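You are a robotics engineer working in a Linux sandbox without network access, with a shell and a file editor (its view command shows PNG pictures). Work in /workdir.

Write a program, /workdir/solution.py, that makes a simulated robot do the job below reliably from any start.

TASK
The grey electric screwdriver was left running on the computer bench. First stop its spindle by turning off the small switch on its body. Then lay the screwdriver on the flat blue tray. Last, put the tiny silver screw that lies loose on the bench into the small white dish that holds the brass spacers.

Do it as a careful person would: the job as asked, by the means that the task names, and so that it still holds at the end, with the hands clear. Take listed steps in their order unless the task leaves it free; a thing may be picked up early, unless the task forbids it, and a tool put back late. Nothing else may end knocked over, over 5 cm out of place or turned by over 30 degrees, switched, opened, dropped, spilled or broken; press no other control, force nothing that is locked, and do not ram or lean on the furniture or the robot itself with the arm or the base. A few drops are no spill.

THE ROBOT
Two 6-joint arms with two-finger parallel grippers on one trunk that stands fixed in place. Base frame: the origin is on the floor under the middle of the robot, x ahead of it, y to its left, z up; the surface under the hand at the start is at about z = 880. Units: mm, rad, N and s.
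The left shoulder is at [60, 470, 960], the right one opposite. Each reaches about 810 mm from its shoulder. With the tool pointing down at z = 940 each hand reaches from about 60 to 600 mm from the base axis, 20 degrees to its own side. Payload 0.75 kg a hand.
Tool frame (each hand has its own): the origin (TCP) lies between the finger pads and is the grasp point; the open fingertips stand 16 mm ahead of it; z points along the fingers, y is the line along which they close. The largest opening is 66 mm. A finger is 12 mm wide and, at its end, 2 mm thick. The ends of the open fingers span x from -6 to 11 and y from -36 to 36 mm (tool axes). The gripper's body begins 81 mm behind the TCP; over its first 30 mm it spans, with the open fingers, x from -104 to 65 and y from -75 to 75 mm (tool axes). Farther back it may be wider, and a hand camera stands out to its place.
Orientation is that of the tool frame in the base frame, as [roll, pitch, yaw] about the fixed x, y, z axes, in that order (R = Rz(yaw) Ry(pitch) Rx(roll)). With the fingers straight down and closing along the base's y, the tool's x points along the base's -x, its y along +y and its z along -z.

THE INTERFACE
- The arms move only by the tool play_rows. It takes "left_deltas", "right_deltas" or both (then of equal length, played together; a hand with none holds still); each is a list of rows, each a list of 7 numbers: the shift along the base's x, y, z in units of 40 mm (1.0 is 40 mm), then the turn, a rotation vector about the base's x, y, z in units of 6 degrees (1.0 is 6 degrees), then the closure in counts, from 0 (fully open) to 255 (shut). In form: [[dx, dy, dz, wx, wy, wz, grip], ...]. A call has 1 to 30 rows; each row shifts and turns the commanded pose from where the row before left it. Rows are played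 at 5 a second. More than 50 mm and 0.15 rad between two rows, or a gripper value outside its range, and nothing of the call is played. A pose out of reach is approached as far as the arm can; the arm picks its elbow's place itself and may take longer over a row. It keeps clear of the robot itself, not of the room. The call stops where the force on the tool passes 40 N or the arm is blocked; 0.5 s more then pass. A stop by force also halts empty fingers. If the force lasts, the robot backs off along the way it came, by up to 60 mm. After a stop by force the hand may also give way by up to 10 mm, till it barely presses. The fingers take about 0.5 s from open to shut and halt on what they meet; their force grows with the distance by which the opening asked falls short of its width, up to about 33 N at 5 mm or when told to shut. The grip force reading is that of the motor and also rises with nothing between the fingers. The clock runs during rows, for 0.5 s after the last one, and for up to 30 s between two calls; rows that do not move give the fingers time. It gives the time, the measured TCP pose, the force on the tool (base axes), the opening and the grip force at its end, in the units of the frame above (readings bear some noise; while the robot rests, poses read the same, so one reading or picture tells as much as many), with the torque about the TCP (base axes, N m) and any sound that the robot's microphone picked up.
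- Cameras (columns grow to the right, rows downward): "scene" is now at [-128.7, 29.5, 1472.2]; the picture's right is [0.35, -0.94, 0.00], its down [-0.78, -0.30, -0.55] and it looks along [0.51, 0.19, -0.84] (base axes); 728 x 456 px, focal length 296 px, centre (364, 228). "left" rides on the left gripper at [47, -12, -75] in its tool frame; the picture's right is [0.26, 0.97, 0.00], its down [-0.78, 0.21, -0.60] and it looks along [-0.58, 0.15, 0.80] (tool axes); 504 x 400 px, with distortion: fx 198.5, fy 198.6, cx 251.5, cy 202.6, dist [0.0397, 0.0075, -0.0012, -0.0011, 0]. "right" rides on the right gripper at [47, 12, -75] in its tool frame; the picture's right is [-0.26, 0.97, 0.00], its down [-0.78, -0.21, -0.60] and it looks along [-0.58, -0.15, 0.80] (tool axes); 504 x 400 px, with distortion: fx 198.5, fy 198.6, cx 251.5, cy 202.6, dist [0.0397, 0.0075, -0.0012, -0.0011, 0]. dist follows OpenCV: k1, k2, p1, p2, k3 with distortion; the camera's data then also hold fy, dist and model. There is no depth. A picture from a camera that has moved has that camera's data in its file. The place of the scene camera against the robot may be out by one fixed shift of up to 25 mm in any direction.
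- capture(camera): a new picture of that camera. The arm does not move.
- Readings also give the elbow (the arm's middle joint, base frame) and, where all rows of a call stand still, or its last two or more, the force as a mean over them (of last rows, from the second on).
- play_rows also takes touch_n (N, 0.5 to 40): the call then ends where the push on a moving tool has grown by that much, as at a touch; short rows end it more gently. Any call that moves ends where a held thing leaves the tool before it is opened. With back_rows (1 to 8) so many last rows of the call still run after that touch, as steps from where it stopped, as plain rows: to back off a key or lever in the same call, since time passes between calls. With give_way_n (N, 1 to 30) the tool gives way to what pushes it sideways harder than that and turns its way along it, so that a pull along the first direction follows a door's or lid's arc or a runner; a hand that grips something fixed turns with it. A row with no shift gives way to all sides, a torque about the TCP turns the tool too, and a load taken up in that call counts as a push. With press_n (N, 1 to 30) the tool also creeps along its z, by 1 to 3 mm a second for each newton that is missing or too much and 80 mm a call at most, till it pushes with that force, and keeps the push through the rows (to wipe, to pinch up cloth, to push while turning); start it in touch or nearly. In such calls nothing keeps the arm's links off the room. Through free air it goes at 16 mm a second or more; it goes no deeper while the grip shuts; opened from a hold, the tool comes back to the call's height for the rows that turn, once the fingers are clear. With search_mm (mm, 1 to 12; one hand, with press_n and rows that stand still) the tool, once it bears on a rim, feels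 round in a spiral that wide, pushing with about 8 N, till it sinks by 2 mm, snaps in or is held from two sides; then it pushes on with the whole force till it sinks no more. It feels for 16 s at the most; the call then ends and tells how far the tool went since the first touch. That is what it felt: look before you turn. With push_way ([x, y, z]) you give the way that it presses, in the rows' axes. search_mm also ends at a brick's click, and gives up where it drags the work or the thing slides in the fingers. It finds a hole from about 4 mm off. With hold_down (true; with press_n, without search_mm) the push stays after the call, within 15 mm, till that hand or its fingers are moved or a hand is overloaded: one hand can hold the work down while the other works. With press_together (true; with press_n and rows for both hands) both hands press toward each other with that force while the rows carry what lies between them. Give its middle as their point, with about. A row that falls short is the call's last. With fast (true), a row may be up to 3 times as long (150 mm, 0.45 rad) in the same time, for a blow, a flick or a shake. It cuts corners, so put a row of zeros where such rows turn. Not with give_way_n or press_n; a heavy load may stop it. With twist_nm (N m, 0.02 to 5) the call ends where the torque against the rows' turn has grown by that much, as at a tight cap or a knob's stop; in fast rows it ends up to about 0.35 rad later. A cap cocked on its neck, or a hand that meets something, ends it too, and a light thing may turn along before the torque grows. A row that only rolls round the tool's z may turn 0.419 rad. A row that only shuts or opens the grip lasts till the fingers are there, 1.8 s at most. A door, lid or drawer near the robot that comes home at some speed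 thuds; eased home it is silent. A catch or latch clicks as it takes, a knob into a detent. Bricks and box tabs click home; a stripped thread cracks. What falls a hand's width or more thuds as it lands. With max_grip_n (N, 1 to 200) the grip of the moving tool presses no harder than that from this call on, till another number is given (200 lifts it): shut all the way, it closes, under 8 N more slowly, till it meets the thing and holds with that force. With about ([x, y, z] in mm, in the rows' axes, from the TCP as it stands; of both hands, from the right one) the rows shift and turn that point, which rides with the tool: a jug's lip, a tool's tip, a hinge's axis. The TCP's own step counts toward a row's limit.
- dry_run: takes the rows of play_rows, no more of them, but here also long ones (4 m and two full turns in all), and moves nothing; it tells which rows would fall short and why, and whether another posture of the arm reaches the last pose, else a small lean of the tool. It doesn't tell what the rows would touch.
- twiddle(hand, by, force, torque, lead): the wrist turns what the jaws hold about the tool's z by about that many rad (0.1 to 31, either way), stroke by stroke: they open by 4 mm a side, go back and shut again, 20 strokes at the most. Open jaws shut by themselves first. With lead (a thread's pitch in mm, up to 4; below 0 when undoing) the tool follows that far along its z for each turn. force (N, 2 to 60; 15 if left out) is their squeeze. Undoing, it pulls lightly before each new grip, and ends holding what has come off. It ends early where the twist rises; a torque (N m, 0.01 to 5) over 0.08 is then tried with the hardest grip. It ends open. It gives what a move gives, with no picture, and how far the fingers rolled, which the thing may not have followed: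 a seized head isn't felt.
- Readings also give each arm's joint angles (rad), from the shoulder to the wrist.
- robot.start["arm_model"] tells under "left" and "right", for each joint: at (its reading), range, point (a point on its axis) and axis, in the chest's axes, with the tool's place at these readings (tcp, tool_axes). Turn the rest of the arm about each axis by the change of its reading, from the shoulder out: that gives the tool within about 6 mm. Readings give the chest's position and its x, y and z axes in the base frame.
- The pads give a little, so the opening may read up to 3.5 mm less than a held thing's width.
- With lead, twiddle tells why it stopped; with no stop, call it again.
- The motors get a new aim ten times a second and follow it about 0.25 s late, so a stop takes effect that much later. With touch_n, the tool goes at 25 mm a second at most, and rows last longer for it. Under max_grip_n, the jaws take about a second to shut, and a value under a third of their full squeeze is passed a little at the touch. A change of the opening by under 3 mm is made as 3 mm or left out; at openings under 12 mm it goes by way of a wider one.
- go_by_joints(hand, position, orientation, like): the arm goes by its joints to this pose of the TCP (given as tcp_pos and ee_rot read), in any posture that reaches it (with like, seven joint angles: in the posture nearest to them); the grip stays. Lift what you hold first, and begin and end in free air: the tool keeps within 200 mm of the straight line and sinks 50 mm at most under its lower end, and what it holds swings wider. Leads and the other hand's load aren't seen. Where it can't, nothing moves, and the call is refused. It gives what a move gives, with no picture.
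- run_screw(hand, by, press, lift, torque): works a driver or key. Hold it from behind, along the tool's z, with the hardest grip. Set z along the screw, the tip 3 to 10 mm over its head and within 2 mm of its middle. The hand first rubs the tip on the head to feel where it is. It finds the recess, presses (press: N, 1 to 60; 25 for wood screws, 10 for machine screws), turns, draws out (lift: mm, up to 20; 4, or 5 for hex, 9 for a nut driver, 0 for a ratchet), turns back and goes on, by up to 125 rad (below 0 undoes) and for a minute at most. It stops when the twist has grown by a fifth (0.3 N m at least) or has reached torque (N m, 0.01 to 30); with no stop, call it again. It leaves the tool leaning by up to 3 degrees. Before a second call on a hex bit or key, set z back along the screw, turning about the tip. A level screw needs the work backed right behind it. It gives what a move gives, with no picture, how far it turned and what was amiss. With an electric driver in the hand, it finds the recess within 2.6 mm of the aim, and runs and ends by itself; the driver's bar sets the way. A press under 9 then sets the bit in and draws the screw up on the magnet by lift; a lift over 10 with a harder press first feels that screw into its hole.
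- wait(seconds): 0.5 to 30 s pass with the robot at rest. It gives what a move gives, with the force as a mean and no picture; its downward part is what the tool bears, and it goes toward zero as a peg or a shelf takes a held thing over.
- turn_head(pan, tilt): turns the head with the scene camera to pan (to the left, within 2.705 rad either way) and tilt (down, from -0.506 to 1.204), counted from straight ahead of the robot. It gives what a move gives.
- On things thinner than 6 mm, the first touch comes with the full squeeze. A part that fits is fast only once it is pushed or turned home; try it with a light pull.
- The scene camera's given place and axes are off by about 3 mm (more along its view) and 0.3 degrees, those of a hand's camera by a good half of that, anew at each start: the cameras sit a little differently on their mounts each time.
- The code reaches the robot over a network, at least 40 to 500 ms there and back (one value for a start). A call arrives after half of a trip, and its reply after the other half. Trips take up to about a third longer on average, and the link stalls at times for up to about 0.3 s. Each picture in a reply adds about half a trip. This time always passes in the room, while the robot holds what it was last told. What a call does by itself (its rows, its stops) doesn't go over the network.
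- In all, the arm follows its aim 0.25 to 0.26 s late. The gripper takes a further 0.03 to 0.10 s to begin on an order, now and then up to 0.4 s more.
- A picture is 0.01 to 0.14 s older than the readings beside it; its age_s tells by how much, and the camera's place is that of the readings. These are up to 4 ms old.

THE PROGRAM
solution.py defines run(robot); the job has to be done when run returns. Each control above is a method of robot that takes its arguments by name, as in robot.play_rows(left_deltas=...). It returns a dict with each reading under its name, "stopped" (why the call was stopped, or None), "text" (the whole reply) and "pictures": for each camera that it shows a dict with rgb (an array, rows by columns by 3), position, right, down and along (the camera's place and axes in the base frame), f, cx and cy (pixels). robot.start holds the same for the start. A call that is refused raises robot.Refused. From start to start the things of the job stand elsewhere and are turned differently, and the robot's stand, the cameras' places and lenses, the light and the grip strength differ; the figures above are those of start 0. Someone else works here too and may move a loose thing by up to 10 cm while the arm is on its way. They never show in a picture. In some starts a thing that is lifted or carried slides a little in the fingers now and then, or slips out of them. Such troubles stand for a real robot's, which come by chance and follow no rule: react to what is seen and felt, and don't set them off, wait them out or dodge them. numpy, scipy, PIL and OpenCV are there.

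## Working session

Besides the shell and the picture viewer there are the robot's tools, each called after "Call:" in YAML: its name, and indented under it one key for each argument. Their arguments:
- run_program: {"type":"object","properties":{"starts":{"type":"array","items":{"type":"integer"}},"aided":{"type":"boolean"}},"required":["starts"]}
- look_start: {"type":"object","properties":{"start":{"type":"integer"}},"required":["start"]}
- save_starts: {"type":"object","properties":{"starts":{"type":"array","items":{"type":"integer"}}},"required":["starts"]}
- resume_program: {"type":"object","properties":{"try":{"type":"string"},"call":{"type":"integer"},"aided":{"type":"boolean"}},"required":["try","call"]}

Start 0 reads:
clock: 0.0
left_tcp_pos: [282.3, 353.1, 1129.9]
left_ee_rot: [3.136, -0.007, -3.141]
left_force: [-0.3, -0.9, 0.2]
left_torque: [-0.01, 0.04, -0.03]
left_opening: 66.0
left_gripper_force: 0.1
left_joint angles: [0.485, -0.326, 0.0, 1.674, -0.002, 1.803, 0.483]
left_elbow: [24.9, 489.0, 1263.1]
right_tcp_pos: [300.5, -470.1, 1158.4]
right_ee_rot: [3.142, -0.005, -3.14]
right_force: [0.4, -0.2, 0.4]
right_torque: [0.02, 0.09, -0.02]
right_opening: 66.0
right_gripper_force: 0.1
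right_joint angles: [0.0, -0.337, 0.0, 1.585, 0.0, 1.901, -0.003]
right_elbow: [17.1, -470.1, 1263.0]
chest position: [0.1, -0.0, 960.1]
chest axes: [[1.0, 0.0, 0.0], [0.0, 1.0, 0.0], [0.0, 0.0, 1.0]]
head pan, tilt: [0.36, 0.995]
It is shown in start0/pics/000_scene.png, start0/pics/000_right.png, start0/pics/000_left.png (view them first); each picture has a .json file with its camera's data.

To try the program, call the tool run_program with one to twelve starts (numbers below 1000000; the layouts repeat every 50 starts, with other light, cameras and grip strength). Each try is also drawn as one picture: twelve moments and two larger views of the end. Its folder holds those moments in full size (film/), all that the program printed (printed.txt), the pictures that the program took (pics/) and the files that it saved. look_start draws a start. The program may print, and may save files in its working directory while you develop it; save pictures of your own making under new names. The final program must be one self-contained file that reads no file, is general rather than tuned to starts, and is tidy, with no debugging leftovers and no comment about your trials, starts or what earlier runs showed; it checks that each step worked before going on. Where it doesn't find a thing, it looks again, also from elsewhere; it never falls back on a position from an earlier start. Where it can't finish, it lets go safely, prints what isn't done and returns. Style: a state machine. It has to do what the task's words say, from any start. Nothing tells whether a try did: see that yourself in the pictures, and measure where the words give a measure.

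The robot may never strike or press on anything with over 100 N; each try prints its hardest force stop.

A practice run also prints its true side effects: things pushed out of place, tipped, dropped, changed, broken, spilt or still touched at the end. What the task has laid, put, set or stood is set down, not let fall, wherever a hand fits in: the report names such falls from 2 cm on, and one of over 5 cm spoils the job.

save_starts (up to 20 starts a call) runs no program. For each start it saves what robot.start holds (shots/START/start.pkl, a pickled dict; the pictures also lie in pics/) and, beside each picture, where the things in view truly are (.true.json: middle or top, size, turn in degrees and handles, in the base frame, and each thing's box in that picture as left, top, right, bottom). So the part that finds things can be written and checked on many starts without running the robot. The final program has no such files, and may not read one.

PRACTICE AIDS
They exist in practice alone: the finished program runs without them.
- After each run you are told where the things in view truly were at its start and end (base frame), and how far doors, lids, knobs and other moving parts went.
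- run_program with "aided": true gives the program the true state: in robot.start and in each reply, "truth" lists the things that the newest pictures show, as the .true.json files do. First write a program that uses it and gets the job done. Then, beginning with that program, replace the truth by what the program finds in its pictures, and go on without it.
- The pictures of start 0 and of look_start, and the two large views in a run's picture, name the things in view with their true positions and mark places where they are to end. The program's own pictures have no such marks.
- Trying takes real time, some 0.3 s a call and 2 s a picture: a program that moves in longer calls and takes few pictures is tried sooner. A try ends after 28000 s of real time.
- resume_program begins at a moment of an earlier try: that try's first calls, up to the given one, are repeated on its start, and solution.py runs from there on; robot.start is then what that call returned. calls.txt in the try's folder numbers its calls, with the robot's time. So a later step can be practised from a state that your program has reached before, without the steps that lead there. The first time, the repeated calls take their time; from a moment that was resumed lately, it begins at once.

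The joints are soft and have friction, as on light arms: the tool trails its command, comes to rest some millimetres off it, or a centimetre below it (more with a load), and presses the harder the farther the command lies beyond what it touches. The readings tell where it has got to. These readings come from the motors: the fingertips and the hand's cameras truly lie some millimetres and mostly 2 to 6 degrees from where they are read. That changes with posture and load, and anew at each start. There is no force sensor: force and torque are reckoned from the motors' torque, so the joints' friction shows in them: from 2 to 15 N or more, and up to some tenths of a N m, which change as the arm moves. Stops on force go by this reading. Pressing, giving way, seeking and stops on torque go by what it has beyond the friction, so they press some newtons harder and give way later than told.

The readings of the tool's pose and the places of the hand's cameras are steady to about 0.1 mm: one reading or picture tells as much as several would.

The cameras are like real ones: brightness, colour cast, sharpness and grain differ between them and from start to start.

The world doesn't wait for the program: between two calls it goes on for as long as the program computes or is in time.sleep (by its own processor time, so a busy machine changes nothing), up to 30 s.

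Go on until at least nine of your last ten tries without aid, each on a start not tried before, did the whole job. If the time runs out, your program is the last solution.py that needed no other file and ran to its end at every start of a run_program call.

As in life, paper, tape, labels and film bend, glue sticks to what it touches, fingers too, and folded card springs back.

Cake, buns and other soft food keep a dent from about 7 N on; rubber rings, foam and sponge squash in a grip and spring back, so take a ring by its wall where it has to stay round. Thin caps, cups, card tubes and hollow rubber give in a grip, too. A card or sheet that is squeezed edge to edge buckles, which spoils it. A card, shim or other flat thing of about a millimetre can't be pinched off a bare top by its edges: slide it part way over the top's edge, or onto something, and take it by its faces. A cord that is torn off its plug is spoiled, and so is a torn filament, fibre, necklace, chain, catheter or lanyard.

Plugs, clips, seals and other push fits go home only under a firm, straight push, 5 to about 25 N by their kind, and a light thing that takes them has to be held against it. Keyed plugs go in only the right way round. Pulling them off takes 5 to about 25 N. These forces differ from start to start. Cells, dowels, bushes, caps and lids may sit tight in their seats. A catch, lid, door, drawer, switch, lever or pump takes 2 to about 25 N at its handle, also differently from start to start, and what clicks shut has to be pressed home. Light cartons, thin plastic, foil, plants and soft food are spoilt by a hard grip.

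```bash
cd /workdir; ls -laR . | head -50; cat start0/pics/*.json; nproc; free -g; python3 -c "import cv2, numpy, scipy; print(cv2.__version__, numpy.__version__, scipy.__version__)"; pip list 2>/dev/null
```

```text
.:
total 16
drwxr-xr-x  4 agent agent 4096 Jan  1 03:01 .
drwxr-xr-x 22 root  root  4096 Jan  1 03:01 ..
drwxr-xr-x  2 agent agent 4096 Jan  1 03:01 pics
drwxr-xr-x  3 agent agent 4096 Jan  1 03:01 start0

./pics:
total 8
drwxr-xr-x 2 agent agent 4096 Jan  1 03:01 .
drwxr-xr-x 4 agent agent 4096 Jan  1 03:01 ..

./start0:
total 12
drwxr-xr-x 3 agent agent 4096 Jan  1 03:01 .
drwxr-xr-x 4 agent agent 4096 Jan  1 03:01 ..
drwxr-xr-x 2 agent agent 4096 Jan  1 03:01 pics

./start0/pics:
total 1096
drwxr-xr-x 2 agent agent   4096 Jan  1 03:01 .
drwxr-xr-x 3 agent agent   4096 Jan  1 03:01 ..
-rw-r--r-- 1 agent agent    274 Jan  1  1970 000_left.json
-rw-r--r-- 1 agent agent 293240 Jan  1  1970 000_left.png
-rw-r--r-- 1 agent agent    277 Jan  1  1970 000_right.json
-rw-r--r-- 1 agent agent 284540 Jan  1  1970 000_right.png
-rw-r--r-- 1 agent agent    194 Jan  1  1970 000_scene.json
-rw-r--r-- 1 agent agent 518958 Jan  1  1970 000_scene.png
{"position": [234.7, 340.3, 1205.4], "right": [-0.2557, 0.9667, 0.0057], "down": [0.7791, 0.2026, 0.5933], "along": [0.5724, 0.1562, -0.805], "f": 198.5, "cx": 251.5, "cy": 202.6, "fy": 198.6, "dist": [0.0397, 0.0075, -0.0012, -0.0011, 0], "model": "radial", "age_s": 0.133}{"position": [253.5, -456.7, 1235.5], "right": [0.2548, 0.967, -0.0015], "down": [0.7786, -0.2042, 0.5934], "along": [0.5736, -0.1523, -0.8049], "f": 198.5, "cx": 251.5, "cy": 202.6, "fy": 198.6, "dist": [0.0397, 0.0075, -0.0012, -0.0011, 0], "model": "radial", "age_s": 0.133}{"position": [-128.7, 29.5, 1472.2], "right": [0.352, -0.936, 0.0], "down": [-0.7847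, -0.2951, -0.5452], "along": [0.5103, 0.1919, -0.8383], "f": 296.2, "cx": 364.0, "cy": 228.0, "age_s": 0.107}2
               total        used        free      shared  buff/cache   available
Mem:               3           0           3           0           0           3
Swap:              0           0           0
4.12.0 2.3.5 1.16.1
```

View /workdir/start0/pics/000_scene.png

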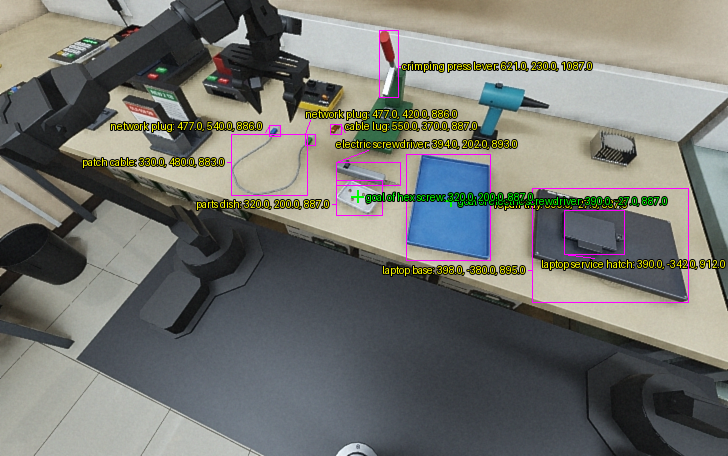

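View /workdir/start0/pics/000_left.png

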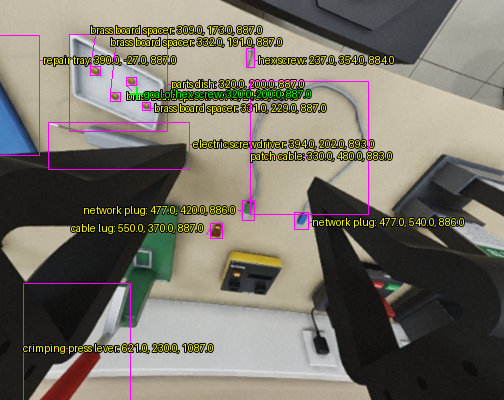

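View /workdir/start0/pics/000_right.png

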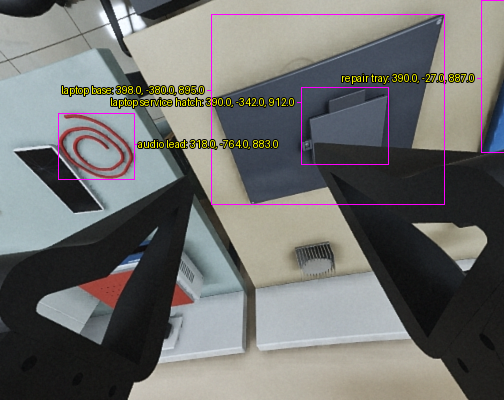

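Call:
save_starts:
  starts: [0,1,2,3,4,5,6,7,8,9,10,11,12,13,14,15,16,17,18,19]

```text
shots/0: start.pkl, pics/000_scene.true.json, pics/000_right.true.json, pics/000_left.true.json
shots/1: start.pkl, pics/000_scene.true.json, pics/000_right.true.json, pics/000_left.true.json
shots/2: start.pkl, pics/000_scene.true.json, pics/000_right.true.json, pics/000_left.true.json
shots/3: start.pkl, pics/000_scene.true.json, pics/000_right.true.json, pics/000_left.true.json
shots/4: start.pkl, pics/000_scene.true.json, pics/000_right.true.json, pics/000_left.true.json
shots/5: start.pkl, pics/000_scene.true.json, pics/000_right.true.json, pics/000_left.true.json
shots/6: start.pkl, pics/000_scene.true.json, pics/000_right.true.json, pics/000_left.true.json
shots/7: start.pkl, pics/000_scene.true.json, pics/000_right.true.json, pics/000_left.true.json
shots/8: start.pkl, pics/000_scene.true.json, pics/000_right.true.json, pics/000_left.true.json
shots/9: start.pkl, pics/000_scene.true.json, pics/000_right.true.json, pics/000_left.true.json
shots/10: start.pkl, pics/000_scene.true.json, pics/000_right.true.json, pics/000_left.true.json
shots/11: start.pkl, pics/000_scene.true.json, pics/000_right.true.json, pics/000_left.true.json
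shots/12: start.pkl, pics/000_scene.true.json, pics/000_right.true.json, pics/000_left.true.json
shots/13: start.pkl, pics/000_scene.true.json, pics/000_right.true.json, pics/000_left.true.json
shots/14: start.pkl, pics/000_scene.true.json, pics/000_right.true.json, pics/000_left.true.json
shots/15: start.pkl, pics/000_scene.true.json, pics/000_right.true.json, pics/000_left.true.json
shots/16: start.pkl, pics/000_scene.true.json, pics/000_right.true.json, pics/000_left.true.json
shots/17: start.pkl, pics/000_scene.true.json, pics/000_right.true.json, pics/000_left.true.json
shots/18: start.pkl, pics/000_scene.true.json, pics/000_right.true.json, pics/000_left.true.json
shots/19: start.pkl, pics/000_scene.true.json, pics/000_right.true.json, pics/000_left.true.json
```

```bash
cd /workdir; ls shots/0 shots/0/pics; cat shots/0/pics/000_scene.true.json; echo; cat shots/0/pics/000_left.true.json; echo; python3 -c "
import pickle
d=pickle.load(open('shots/0/start.pkl','rb'))
for k,v in d.items():
    if k=='pictures':
        for c,p in v.items(): print(c,{a:(b if a!='rgb' else b.shape) for a,b in p.items()})
    else: print(k,repr(v))
"
```

```text
shots/0:
pics
start.pkl

shots/0/pics:
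000_left.json
000_left.png
000_left.true.json
000_right.json
000_right.png
000_right.true.json
000_scene.json
000_scene.png
000_scene.true.json
{"time_s": 0.0, "things": [{"name": "electric screwdriver", "centre": [394.0, 202.0, 893.0], "size": [185.0, 26.0, 26.0], "yaw": -91.0, "tilt": 0, "foot_top_z": [880.0, 906.0], "box": [336, 162, 400, 185]}, {"name": "repair tray", "centre": [390.0, -27.0, 887.0], "size": [300.0, 190.0, 14.0], "yaw": 8.0, "tilt": 0, "foot_top_z": [880.0, 894.0], "box": [406, 154, 490, 260]}, {"name": "hex screw", "centre": [237.0, 354.0, 884.0], "size": [8.0, 19.0, 7.0], "yaw": 92.0, "tilt": 0, "foot_top_z": [880.0, 887.0]}, {"name": "parts dish", "centre": [320.0, 200.0, 887.0], "size": [100.0, 70.0, 14.0], "yaw": 80.0, "tilt": 0, "foot_top_z": [880.0, 894.0], "box": [336, 180, 382, 215]}, {"name": "brass board spacer", "centre": [331.0, 229.0, 887.0], "size": [9.0, 9.0, 6.0], "yaw": 156.0, "tilt": 0, "foot_top_z": [884.0, 890.0]}, {"name": "patch cable", "centre": [330.0, 480.0, 883.0], "corners": [[282.0, 563.0, 883.0], [278.0, 402.0, 883.0], [455.0, 420.0, 886.0], [455.0, 540.0, 886.0]], "top_z": 886.0, "box": [231, 134, 307, 195]}, {"name": "brass board spacer", "centre": [307.0, 213.0, 887.0], "size": [9.0, 9.0, 6.0], "yaw": 133.0, "tilt": 0, "foot_top_z": [884.0, 890.0]}, {"name": "laptop service hatch", "centre": [390.0, -342.0, 912.0], "handles": [[349.0, -340.0, 910.0]], "moves": "turns", "axis": [0.0, 1.0, 0.0], "pivot": [437.0, -340.0, 914.0], "now": -0.0, "shut_open": [0.0, 110.0], "box": [564, 210, 624, 254]}, {"name": "laptop base", "centre": [398.0, -380.0, 895.0], "size": [300.0, 210.0, 30.0], "yaw": -90.0, "tilt": 0, "foot_top_z": [880.0, 910.0], "box": [532, 188, 688, 302]}, {"name": "brass board spacer", "centre": [332.0, 191.0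, 887.0], "size": [9.0, 9.0, 6.0], "yaw": 110.0, "tilt": 0, "foot_top_z": [884.0, 890.0]}, {"name": "brass board spacer", "centre": [309.0, 173.0, 887.0], "size": [9.0, 9.0, 6.0], "yaw": 87.0, "tilt": 0, "foot_top_z": [884.0, 890.0]}, {"name": "network plug", "centre": [477.0, 420.0, 886.0], "size": [14.0, 12.0, 42.0], "yaw": -90.0, "tilt": 90, "foot_top_z": [880.0, 892.0], "box": [305, 134, 315, 145]}, {"name": "cable lug", "centre": [550.0, 370.0, 887.0], "size": [22.0, 42.0, 15.0], "yaw": 90.0, "tilt": 0, "foot_top_z": [880.0, 895.0], "box": [330, 124, 341, 134]}, {"name": "network plug", "centre": [477.0, 540.0, 886.0], "size": [14.0, 12.0, 42.0], "yaw": -90.0, "tilt": 90, "foot_top_z": [880.0, 892.0], "box": [269, 125, 280, 136]}, {"name": "crimping press lever", "centre": [621.0, 230.0, 1087.0], "handles": [[592.0, 230.0, 1133.0]], "moves": "turns", "axis": [0.0, -1.0, 0.0], "pivot": [708.0, 230.0, 995.0], "now": -0.0, "shut_open": [0.0, 50.0], "box": [379, 30, 398, 97]}, {"name": "audio lead", "centre": [318.0, -764.0, 883.0], "corners": [[259.0, -764.0, 883.0], [312.0, -822.0, 883.0], [371.0, -776.0, 883.0], [327.0, -710.0, 883.0]], "top_z": 883.0}]}
{"time_s": 0.0, "things": [{"name": "electric screwdriver", "centre": [394.0, 202.0, 893.0], "size": [185.0, 26.0, 26.0], "yaw": -91.0, "tilt": 0, "foot_top_z": [880.0, 906.0], "box": [48, 122, 189, 169]}, {"name": "repair tray", "centre": [390.0, -27.0, 887.0], "size": [300.0, 190.0, 14.0], "yaw": 8.0, "tilt": 0, "foot_top_z": [880.0, 894.0], "box": [-27, 35, 39, 155]}, {"name": "hex screw", "centre": [237.0, 354.0, 884.0], "size": [8.0, 19.0, 7.0], "yaw": 92.0, "tilt": 0, "foot_top_z": [880.0, 887.0], "box": [246, 48, 254, 67]}, {"name": "parts dish", "centre": [320.0, 200.0, 887.0], "size": [100.0, 70.0, 14.0], "yaw":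 80.0, "tilt": 0, "foot_top_z": [880.0, 894.0], "box": [69, 34, 167, 131]}, {"name": "brass board spacer", "centre": [331.0, 229.0, 887.0], "size": [9.0, 9.0, 6.0], "yaw": 156.0, "tilt": 0, "foot_top_z": [884.0, 890.0], "box": [142, 102, 150, 110]}, {"name": "patch cable", "centre": [330.0, 480.0, 883.0], "corners": [[282.0, 563.0, 883.0], [278.0, 402.0, 883.0], [455.0, 420.0, 886.0], [455.0, 540.0, 886.0]], "top_z": 886.0, "box": [250, 81, 368, 214]}, {"name": "brass board spacer", "centre": [307.0, 213.0, 887.0], "size": [9.0, 9.0, 6.0], "yaw": 133.0, "tilt": 0, "foot_top_z": [884.0, 890.0], "box": [126, 77, 136, 85]}, {"name": "laptop service hatch", "centre": [390.0, -342.0, 912.0], "handles": [[349.0, -340.0, 910.0]], "moves": "turns", "axis": [0.0, 1.0, 0.0], "pivot": [437.0, -340.0, 914.0], "now": -0.0, "shut_open": [0.0, 110.0]}, {"name": "laptop base", "centre": [398.0, -380.0, 895.0], "size": [300.0, 210.0, 30.0], "yaw": -90.0, "tilt": 0, "foot_top_z": [880.0, 910.0]}, {"name": "brass board spacer", "centre": [332.0, 191.0, 887.0], "size": [9.0, 9.0, 6.0], "yaw": 110.0, "tilt": 0, "foot_top_z": [884.0, 890.0], "box": [110, 92, 120, 101]}, {"name": "brass board spacer", "centre": [309.0, 173.0, 887.0], "size": [9.0, 9.0, 6.0], "yaw": 87.0, "tilt": 0, "foot_top_z": [884.0, 890.0], "box": [90, 66, 100, 75]}, {"name": "network plug", "centre": [477.0, 420.0, 886.0], "size": [14.0, 12.0, 42.0], "yaw": -90.0, "tilt": 90, "foot_top_z": [880.0, 892.0], "box": [242, 200, 254, 220]}, {"name": "cable lug", "centre": [550.0, 370.0, 887.0], "size": [22.0, 42.0, 15.0], "yaw": 90.0, "tilt": 0, "foot_top_z": [880.0, 895.0], "box": [210, 223, 222, 238]}, {"name": "network plug", "centre": [477.0, 540.0, 886.0], "size": [14.0, 12.0, 42.0], "yaw": -90.0, "tilt": 90, "foot_top_z":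 [880.0, 892.0], "box": [294, 212, 308, 229]}, {"name": "crimping press lever", "centre": [621.0, 230.0, 1087.0], "handles": [[592.0, 230.0, 1133.0]], "moves": "turns", "axis": [0.0, -1.0, 0.0], "pivot": [708.0, 230.0, 995.0], "now": -0.0, "shut_open": [0.0, 50.0], "box": [23, 283, 130, 418]}, {"name": "audio lead", "centre": [318.0, -764.0, 883.0], "corners": [[259.0, -764.0, 883.0], [312.0, -822.0, 883.0], [371.0, -776.0, 883.0], [327.0, -710.0, 883.0]], "top_z": 883.0}]}
stopped None
text 'clock: 0.0\nleft_tcp_pos: [282.3, 353.1, 1129.9]\nleft_ee_rot: [3.136, -0.007, -3.141]\nleft_force: [-0.3, -0.9, 0.2]\nleft_torque: [-0.01, 0.04, -0.03]\nleft_opening: 66.0\nleft_gripper_force: 0.1\nleft_joint angles: [0.485, -0.326, 0.0, 1.674, -0.002, 1.803, 0.483]\nleft_elbow: [24.9, 489.0, 1263.1]\nright_tcp_pos: [300.5, -470.1, 1158.4]\nright_ee_rot: [3.142, -0.005, -3.14]\nright_force: [0.4, -0.2, 0.4]\nright_torque: [0.02, 0.09, -0.02]\nright_opening: 66.0\nright_gripper_force: 0.1\nright_joint angles: [0.0, -0.337, 0.0, 1.585, 0.0, 1.901, -0.003]\nright_elbow: [17.1, -470.1, 1263.0]\nchest position: [0.1, -0.0, 960.1]\nchest axes: [[1.0, 0.0, 0.0], [0.0, 1.0, 0.0], [0.0, 0.0, 1.0]]\nhead pan, tilt: [0.36, 0.995]'
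clock 0.0
left_tcp_pos [282.3, 353.1, 1129.9]
left_ee_rot [3.136, -0.007, -3.141]
left_force [-0.3, -0.9, 0.2]
left_torque [-0.01, 0.04, -0.03]
left_opening 66.0
left_gripper_force 0.1
left_joint angles [0.485, -0.326, 0.0, 1.674, -0.002, 1.803, 0.483]
left_elbow [24.9, 489.0, 1263.1]
right_tcp_pos [300.5, -470.1, 1158.4]
right_ee_rot [3.142, -0.005, -3.14]
right_force [0.4, -0.2, 0.4]
right_torque [0.02, 0.09, -0.02]
right_opening 66.0
right_gripper_force 0.1
right_joint angles [0.0, -0.337, 0.0, 1.585, 0.0, 1.901, -0.003]
right_elbow [17.1, -470.1, 1263.0]
chest position [0.1, -0.0, 960.1]
chest axes [[1.0, 0.0, 0.0], [0.0, 1.0, 0.0], [0.0, 0.0, 1.0]]
head pan, tilt [0.36, 0.995]
scene {'position': array([-128.7,   29.5, 1472.2]), 'right': array([ 0.352, -0.936,  0.   ]), 'down': array([-0.7847, -0.2951, -0.5452]), 'along': array([ 0.5103,  0.1919, -0.8383]), 'f': 296.2, 'cx': 364.0, 'cy': 228.0, 'age_s': 0.107, 'rgb': (456, 728, 3)}
right {'position': array([ 253.5, -456.7, 1235.5]), 'right': array([ 0.2548,  0.967 , -0.0015]), 'down': array([ 0.7786, -0.2042,  0.5934]), 'along': array([ 0.5736, -0.1523, -0.8049]), 'f': 198.5, 'cx': 251.5, 'cy': 202.6, 'fy': 198.6, 'dist': array([ 0.0397,  0.0075, -0.0012, -0.0011,  0.    ]), 'model': 'radial', 'age_s': 0.133, 'rgb': (400, 504, 3)}
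left {'position': array([ 234.7,  340.3, 1205.4]), 'right': array([-0.2557,  0.9667,  0.0057]), 'down': array([0.7791, 0.2026, 0.5933]), 'along': array([ 0.5724,  0.1562, -0.805 ]), 'f': 198.5, 'cx': 251.5, 'cy': 202.6, 'fy': 198.6, 'dist': array([ 0.0397,  0.0075, -0.0012, -0.0011,  0.    ]), 'model': 'radial', 'age_s': 0.133, 'rgb': (400, 504, 3)}
arm_model {'left': {'at': [0.48538, -0.32638, 0.0, 1.67377, -0.0014, 1.8031, 0.48398], 'range': [[-3.05433, 3.05433], [-1.81514, 1.22173], [0.0, 0.0], [0.03491, 3.10669], [-3.05433, 3.05433], [-1.8326, 2.19911], [-3.05433, 3.05433]], 'point': [[60.0, 470.0, -48.0], [60.0, 470.0, 0.0], [60.0, 470.0, 0.0], [24.8, 488.6, 303.3], [197.3, 397.6, 347.6], [283.6, 352.1, 369.7], [282.8, 352.6, 265.0]], 'axis': [[0.0, 0.0, -1.0], [0.4666, 0.8845, 0.0], [0.0, 0.0, 0.0], [0.4666, 0.8845, 0.0], [-0.8625, 0.455, -0.2215], [0.4663, 0.8846, 0.0014], [0.0072, -0.0054, 1.0]], 'slides': [False, False, False, False, False, False, False], 'tcp': [282.2, 353.1, 170.0], 'tool_axes': [[-1.0, 0.0002, 0.0065], [0.0003, 1.0, 0.0054], [-0.0065, 0.0054, -1.0]]}, 'right': {'at': [-0.00052, -0.33615, 0.0, 1.58406, 0.00052, 1.89979, -0.00297], 'range': [[-3.05433, 3.05433], [-1.81514, 1.22173], [0.0, 0.0], [0.03491, 3.10669], [-3.05433, 3.05433], [-1.8326, 2.19911], [-3.05433, 3.05433]], 'point': [[60.0, -470.0, -48.1], [60.0, -470.0, 0.0], [60.0, -470.0, 0.0], [17.3, -470.0, 302.9], [207.0, -470.1, 366.3], [301.8, -470.1, 398.0], [301.1, -470.1, 293.3]], 'axis': [[0.0, 0.0, 1.0], [0.0006, 1.0, 0.0], [0.0, 0.0, 0.0], [0.0006, 1.0, 0.0], [0.9484, -0.0006, 0.3172], [0.0004, 1.0, 0.0005], [-0.0063, 0.0005, -1.0]], 'slides': [False, False, False, False, False, False, False], 'tcp': [300.6, -470.0, 198.3], 'tool_axes': [[-1.0, -0.0017, 0.0055], [-0.0017, 1.0, 0.0005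], [-0.0055, 0.0005, -1.0]]}}
```

Call:
save_starts:
  starts: [20,21,22,23,24,25,26,27,28,29,30,31,32,33,34,35,36,37,38,39]

```text
shots/20: start.pkl, pics/000_scene.true.json, pics/000_right.true.json, pics/000_left.true.json
shots/21: start.pkl, pics/000_scene.true.json, pics/000_right.true.json, pics/000_left.true.json
shots/22: start.pkl, pics/000_scene.true.json, pics/000_right.true.json, pics/000_left.true.json
shots/23: start.pkl, pics/000_scene.true.json, pics/000_right.true.json, pics/000_left.true.json
shots/24: start.pkl, pics/000_scene.true.json, pics/000_right.true.json, pics/000_left.true.json
shots/25: start.pkl, pics/000_scene.true.json, pics/000_right.true.json, pics/000_left.true.json
shots/26: start.pkl, pics/000_scene.true.json, pics/000_right.true.json, pics/000_left.true.json
shots/27: start.pkl, pics/000_scene.true.json, pics/000_right.true.json, pics/000_left.true.json
shots/28: start.pkl, pics/000_scene.true.json, pics/000_right.true.json, pics/000_left.true.json
shots/29: start.pkl, pics/000_scene.true.json, pics/000_right.true.json, pics/000_left.true.json
shots/30: start.pkl, pics/000_scene.true.json, pics/000_right.true.json, pics/000_left.true.json
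shots/31: start.pkl, pics/000_scene.true.json, pics/000_right.true.json, pics/000_left.true.json
shots/32: start.pkl, pics/000_scene.true.json, pics/000_right.true.json, pics/000_left.true.json
shots/33: start.pkl, pics/000_scene.true.json, pics/000_right.true.json, pics/000_left.true.json
shots/34: start.pkl, pics/000_scene.true.json, pics/000_right.true.json, pics/000_left.true.json
shots/35: start.pkl, pics/000_scene.true.json, pics/000_right.true.json, pics/000_left.true.json
shots/36: start.pkl, pics/000_scene.true.json, pics/000_right.true.json, pics/000_left.true.json
shots/37: start.pkl, pics/000_scene.true.json, pics/000_right.true.json, pics/000_left.true.json
shots/38: start.pkl, pics/000_scene.true.json, pics/000_right.true.json, pics/000_left.true.json
shots/39: start.pkl, pics/000_scene.true.json, pics/000_right.true.json, pics/000_left.true.json
```

```bash
cd /workdir; cat > tab.py <<'E'
import json,pickle,glob,sys
for s in sorted(int(x.split('/')[1]) for x in glob.glob('shots/*')):
    d=pickle.load(open(f'shots/{s}/start.pkl','rb'))
    th={}
    for c in ('scene','left','right'):
        for t in json.load(open(f'shots/{s}/pics/000_{c}.true.json'))['things']:
            th.setdefault(t['name'],t)
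    o=f"{s:2d} "
    for n in ('electric screwdriver','repair tray','hex screw','parts dish'):
        t=th.get(n)
        o+=f" | {t['centre']} {t['yaw']:.0f}" .replace('.0','') if t else ' | none'
    print(o, d['left_tcp_pos'],d['right_tcp_pos'],d['head pan, tilt'])
    if len(sys.argv)>1: print('    ',[ (k,v.get('size')) for k,v in th.items()])
E
python3 tab.py
```

```text
 0  | [394, 202, 893] -91 | [390, -27, 887] 8 | [237, 354, 884] 92 | [320, 200, 887] 80 [282.3, 353.1, 1129.9] [300.5, -470.1, 1158.4] [0.36, 0.995]
 1  | [376, 111, 893] 77 | [282, -156, 887] 84 | [309, 273, 884] -61 | [244, 152, 887] 143 [339.0, 287.4, 1129.4] [300.6, -469.8, 1157.9] [0.031, 0.949]
 2  | [439, 163, 893] 86 | [314, -121, 887] 7 | [279, 326, 884] -70 | [287, 96, 887] -39 [316.8, 320.8, 1129.8] [300.2, -470.3, 1158.5] [0.014, 0.991]
 3  | [445, 195, 893] -107 | [331, -106, 887] -7 | [236, 319, 884] 106 | [244, 112, 887] -41 [313.0, 389.1, 1173.5] [300.7, -469.8, 1158.6] [-0.204, 0.86]
 4  | [490, 182, 893] 90 | [429, -119, 887] 11 | [316, 264, 884] -50 | [397, 114, 887] 36 [299.4, 189.9, 1128.9] [286.0, -49.6, 1130.0] [0.202, 0.939]
 5  | [383, 187, 893] 81 | [400, -91, 887] -35 | [323, 221, 884] -170 | [263, 237, 887] -87 [334.5, 375.4, 1151.0] [300.5, -469.8, 1158.2] [-0.209, 0.815]
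 6  | [424, 99, 893] 91 | [401, -178, 887] -178 | [217, 167, 884] 94 | [330, 126, 887] 77 [262.1, 124.3, 1129.2] [282.8, -66.0, 1128.4] [-0.168, 0.817]
 7  | [418, 203, 893] 88 | [384, -61, 887] -152 | [369, 285, 884] 105 | [295, 257, 887] -82 [307.7, 360.2, 1174.8] [300.3, -469.9, 1158.6] [-0.077, 0.88]
 8  | [515, 155, 893] 88 | [464, -86, 887] 8 | [384, 274, 884] 138 | [380, 119, 887] 12 [323.1, 266.5, 1129.8] [300.5, -469.4, 1158.5] [0.152, 0.789]
 9  | [391, 166, 893] -56 | [358, -123, 887] 165 | [258, 243, 884] -133 | [266, 117, 887] -103 [351.0, 346.2, 1129.8] [300.7, -469.9, 1158.0] [-0.157, 0.794]
10  | [415, 169, 893] 126 | [447, -69, 887] 158 | [310, 259, 884] 27 | [276, 166, 887] 171 [287.7, 207.6, 1160.3] [300.5, -470.2, 1158.2] [0.225, 0.764]
11  | [483, 284, 893] -107 | [423, -70, 887] -169 | [361, 367, 884] -96 | [363, 243, 887] -149 [282.8, 308.4, 1130.2] [300.6, -469.6, 1158.7] [0.41, 0.853]
12  | [501, 16, 893] -88 | [488, -250, 887] 153 | [355, 128, 884] -77 | [285, -38, 887] -175 [267.0, 114.5, 1129.1] [271.2, -103.5, 1128.3] [0.0, 0.881]
13  | [410, 146, 893] -57 | [394, -118, 887] 13 | [296, 278, 884] -15 | [280, 129, 887] 82 [311.6, 280.1, 1129.8] [300.5, -470.1, 1158.4] [0.15, 0.963]
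14  | [428, 258, 893] -89 | [411, -22, 887] 0 | [293, 318, 884] -83 | [325, 205, 887] -114 [286.8, 337.1, 1158.9] [300.8, -469.5, 1158.2] [0.442, 0.74]
15  | [356, 93, 893] 165 | [290, -148, 887] -103 | [324, 238, 884] 46 | [263, 199, 887] 88 [305.7, 179.5, 1129.1] [283.3, -62.8, 1128.5] [-0.218, 1.061]
16  | [414, 167, 893] 80 | [409, -120, 887] -171 | [353, 210, 884] 75 | [247, 213, 887] -141 [380.9, 368.1, 1129.5] [285.7, -53.0, 1127.7] [-0.031, 0.976]
17  | [492, 22, 893] -72 | [455, -243, 887] 164 | [343, 87, 884] 67 | [361, -9, 887] -32 [263.0, 122.4, 1128.8] [276.4, -88.2, 1128.7] [-0.403, 0.857]
18  | [452, 145, 893] -124 | [440, -86, 887] -1 | [294, 301, 884] -123 | [292, 193, 887] -78 [309.4, 282.6, 1169.9] [301.0, -470.3, 1158.7] [0.286, 0.867]
19  | [479, 102, 893] 118 | [488, -178, 887] -21 | [386, 199, 884] -149 | [369, 36, 887] 82 [258.7, 131.1, 1129.2] [273.5, -97.0, 1128.2] [-0.187, 0.843]
20  | [407, 124, 893] 108 | [317, -133, 887] 10 | none | [258, 117, 887] 39 [318.7, 272.2, 1130.0] [300.6, -470.1, 1158.4] [-0.103, 0.976]
21  | [499, 198, 893] 90 | [435, -97, 887] -10 | [427, 285, 884] 116 | [396, 113, 887] -160 [325.5, 263.6, 1129.7] [300.8, -470.1, 1158.2] [0.264, 0.99]
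22  | [448, 206, 893] -83 | [416, -102, 887] -81 | [354, 297, 884] -133 | [315, 192, 887] 176 [287.1, 304.2, 1153.0] [300.6, -469.7, 1158.3] [0.178, 0.953]
23  | [433, 215, 893] 91 | [410, -27, 887] 179 | [280, 327, 884] 17 | [261, 159, 887] 88 [270.3, 353.2, 1185.1] [300.3, -470.3, 1158.1] [-0.009, 1.066]
24  | [490, 32, 893] 90 | [484, -235, 887] -170 | [450, 128, 884] -72 | [363, -2, 887] -39 [281.2, 73.9, 1128.0] [309.1, -172.8, 1129.4] [-0.091, 0.771]
25  | [406, 226, 893] 80 | [385, -75, 887] 6 | [366, 370, 884] -12 | [245, 116, 887] -33 [275.2, 315.3, 1167.2] [300.7, -469.5, 1158.6] [-0.065, 0.911]
26  | [475, 177, 893] 101 | [430, -157, 887] 19 | [366, 181, 884] -2 | [352, 105, 887] 16 [305.9, 179.8, 1128.8] [300.3, -470.4, 1157.8] [0.086, 0.768]
27  | [492, 200, 893] 90 | [348, -11, 887] 93 | [431, 334, 884] -55 | [293, 244, 887] 32 [315.2, 374.1, 1130.6] [300.6, -470.4, 1158.0] [-0.002, 0.777]
28  | [445, 270, 893] -106 | [355, -5, 887] 175 | [322, 341, 884] 15 | [265, 187, 887] 115 [278.2, 386.9, 1202.1] [300.6, -469.8, 1158.2] [0.41, 0.944]
29  | [498, 236, 893] -96 | [504, -80, 887] -176 | [437, 326, 884] 137 | [346, 176, 887] 116 [277.5, 314.0, 1170.9] [300.2, -470.2, 1158.4] [0.131, 0.946]
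30  | [380, 238, 893] 84 | [371, -91, 887] -26 | [335, 298, 884] 155 | [267, 273, 887] -84 [258.5, 329.0, 1193.0] [300.2, -470.1, 1158.1] [0.171, 0.82]
31  | [457, 277, 893] 91 | [328, -34, 887] -154 | [282, 292, 884] 136 | [319, 198, 887] 69 [322.5, 463.9, 1129.8] [300.4, -470.0, 1158.3] [-0.094, 0.857]
32  | [468, 182, 893] -89 | [357, -66, 887] -168 | [254, 235, 884] -142 | [340, 144, 887] 160 [267.5, 321.9, 1185.1] [300.6, -470.1, 1158.1] [-0.134, 0.742]
33  | [418, 203, 893] 127 | [367, -72, 887] -179 | [227, 208, 884] -29 | [261, 118, 887] -135 [284.4, 211.3, 1169.4] [300.1, -470.8, 1158.4] [0.089, 0.981]
34  | [387, 123, 893] -177 | [384, -48, 887] -180 | [361, 226, 884] -88 | [253, 254, 887] -127 [378.1, 380.6, 1129.8] [286.6, -49.7, 1127.5] [0.08, 0.773]
35  | [410, 275, 893] 96 | [372, -59, 887] 178 | [305, 274, 884] -95 | [325, 174, 887] -106 [245.0, 339.5, 1199.9] [300.8, -470.3, 1158.2] [0.168, 1.072]
36  | [440, 182, 893] 90 | [437, -115, 887] -12 | [372, 200, 884] -154 | [289, 166, 887] 29 [336.3, 296.6, 1130.0] [300.6, -469.7, 1158.3] [-0.061, 0.834]
37  | [451, 174, 893] 92 | [446, -180, 887] 17 | [292, 255, 884] -33 | [323, 84, 887] 21 [321.9, 267.5, 1129.6] [300.1, -469.9, 1158.3] [0.098, 0.867]
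38  | [440, 182, 893] 90 | [390, -106, 887] 24 | [307, 317, 884] -142 | [342, 153, 887] -59 [303.8, 323.2, 1130.0] [300.7, -470.3, 1158.5] [0.199, 0.986]
39  | [320, 213, 893] 167 | [331, -95, 887] 175 | [305, 304, 884] -153 | [273, 91, 887] -81 [320.6, 268.3, 1130.0] [300.1, -470.1, 1158.5] [0.007, 0.932]
```

```bash
cd /workdir; mkdir -p v; cat > mont.py <<'E'
import sys,cv2,numpy as np
def mont(ims,cols,out,scale=1,labels=None):
    h=max(i.shape[0] for i in ims);w=max(i.shape[1] for i in ims)
    rows=(len(ims)+cols-1)//cols
    M=np.zeros((rows*h,cols*w,3),np.uint8)
    for k,i in enumerate(ims):
        i=i.copy()
        if labels: cv2.putText(i,str(labels[k]),(3,14),cv2.FONT_HERSHEY_SIMPLEX,0.45,(0,0,255),1)
        M[k//cols*h:k//cols*h+i.shape[0],k%cols*w:k%cols*w+i.shape[1]]=i
    if scale!=1: M=cv2.resize(M,None,fx=scale,fy=scale,interpolation=cv2.INTER_CUBIC if scale>1 else cv2.INTER_AREA)
    cv2.imwrite(out,M)
if __name__=='__main__':
    out,cols,scale=sys.argv[1],int(sys.argv[2]),float(sys.argv[3])
    mont([cv2.imread(f) for f in sys.argv[4:]],cols,out,scale,[f[-28:] for f in sys.argv[4:]])
E
python3 mont.py v/a.png 2 1 shots/{1,2,3,4,5,6}/pics/000_scene.png; python3 mont.py v/b.png 3 1 shots/{1,2,3,4,5,6}/pics/000_left.png; python3 tab.py 1 | head -12
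```

```text
 0  | [394, 202, 893] -91 | [390, -27, 887] 8 | [237, 354, 884] 92 | [320, 200, 887] 80 [282.3, 353.1, 1129.9] [300.5, -470.1, 1158.4] [0.36, 0.995]
     [('electric screwdriver', [185.0, 26.0, 26.0]), ('repair tray', [300.0, 190.0, 14.0]), ('hex screw', [8.0, 19.0, 7.0]), ('parts dish', [100.0, 70.0, 14.0]), ('brass board spacer', [9.0, 9.0, 6.0]), ('patch cable', None), ('laptop service hatch', None), ('laptop base', [300.0, 210.0, 30.0]), ('network plug', [14.0, 12.0, 42.0]), ('cable lug', [22.0, 42.0, 15.0]), ('crimping press lever', None), ('audio lead', None)]
 1  | [376, 111, 893] 77 | [282, -156, 887] 84 | [309, 273, 884] -61 | [244, 152, 887] 143 [339.0, 287.4, 1129.4] [300.6, -469.8, 1157.9] [0.031, 0.949]
     [('electric screwdriver switch', None), ('electric screwdriver', [185.0, 26.0, 26.0]), ('repair tray', [300.0, 190.0, 14.0]), ('hex screw', [8.0, 19.0, 7.0]), ('parts dish', [100.0, 70.0, 14.0]), ('laptop service hatch', None), ('patch cable', None), ('network plug', [14.0, 12.0, 42.0]), ('laptop base', [300.0, 210.0, 30.0]), ('cable lug', [22.0, 42.0, 15.0]), ('crimping press lever', None), ('cable tester power switch', None), ('crimping press', [120.0, 240.0, 130.0]), ('cable tester', [130.0, 130.0, 49.0]), ('hard disk', [102.0, 26.0, 147.0])]
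 2  | [439, 163, 893] 86 | [314, -121, 887] 7 | [279, 326, 884] -70 | [287, 96, 887] -39 [316.8, 320.8, 1129.8] [300.2, -470.3, 1158.5] [0.014, 0.991]
     [('electric screwdriver switch', None), ('electric screwdriver', [185.0, 26.0, 26.0]), ('repair tray', [300.0, 190.0, 14.0]), ('hex screw', [8.0, 19.0, 7.0]), ('parts dish', [100.0, 70.0, 14.0]), ('patch cable', None), ('laptop service hatch', None), ('laptop base', [300.0, 210.0, 30.0]), ('network plug', [14.0, 12.0, 42.0]), ('brass board spacer', [9.0, 9.0, 6.0]), ('cable lug', [22.0, 42.0, 15.0]), ('crimping press lever', None), ('cable tester power switch', None), ('crimping press', [120.0, 240.0, 130.0])]
 3  | [445, 195, 893] -107 | [331, -106, 887] -7 | [236, 319, 884] 106 | [244, 112, 887] -41 [313.0, 389.1, 1173.5] [300.7, -469.8, 1158.6] [-0.204, 0.86]
     [('electric screwdriver', [185.0, 26.0, 26.0]), ('repair tray', [300.0, 190.0, 14.0]), ('hex screw', [8.0, 19.0, 7.0]), ('parts dish', [100.0, 70.0, 14.0]), ('laptop service hatch', None), ('laptop base', [300.0, 210.0, 30.0]), ('patch cable', None), ('network plug', [14.0, 12.0, 42.0]), ('cable lug', [22.0, 42.0, 15.0]), ('crimping press lever', None), ('hard disk', [102.0, 26.0, 147.0]), ('cable tester power switch', None), ('audio lead', None), ('disk rack', [129.0, 128.0, 62.0])]
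 4  | [490, 182, 893] 90 | [429, -119, 887] 11 | [316, 264, 884] -50 | [397, 114, 887] 36 [299.4, 189.9, 1128.9] [286.0, -49.6, 1130.0] [0.202, 0.939]
     [('electric screwdriver switch', None), ('electric screwdriver', [185.0, 26.0, 26.0]), ('repair tray', [300.0, 190.0, 14.0]), ('hex screw', [8.0, 19.0, 7.0]), ('parts dish', [100.0, 70.0, 14.0]), ('brass board spacer', [9.0, 9.0, 6.0]), ('patch cable', None), ('crimping press lever', None), ('network plug', [14.0, 12.0, 42.0]), ('cable lug', [22.0, 42.0, 15.0]), ('laptop service hatch', None), ('air duster switch', None), ('crimping press', [120.0, 240.0, 130.0])]
 5  | [383, 187, 893] 81 | [400, -91, 887] -35 | [323, 221, 884] -170 | [263, 237, 887] -87 [334.5, 375.4, 1151.0] [300.5, -469.8, 1158.2] [-0.209, 0.815]
     [('electric screwdriver switch', None), ('electric screwdriver', [185.0, 26.0, 26.0]), ('repair tray', [300.0, 190.0, 14.0]), ('hex screw', [8.0, 19.0, 7.0]), ('parts dish', [100.0, 70.0, 14.0]), ('laptop service hatch', None), ('patch cable', None), ('laptop base', [300.0, 210.0, 30.0]), ('brass board spacer', [9.0, 9.0, 6.0]), ('network plug', [14.0, 12.0, 42.0]), ('cable lug', [22.0, 42.0, 15.0]), ('crimping press lever', None), ('cable tester power switch', None), ('hard disk', [102.0, 26.0, 147.0])]Traceback (most recent call last):
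  File "/workdir/tab.py", line 13, in <module>
    if len(sys.argv)>1: print('    ',[ (k,v.get('size')) for k,v in th.items()])
                        ~~~~~^^^^^^^^^^^^^^^^^^^^^^^^^^^^^^^^^^^^^^^^^^^^^^^^^^^
BrokenPipeError: [Errno 32] Broken pipe
```

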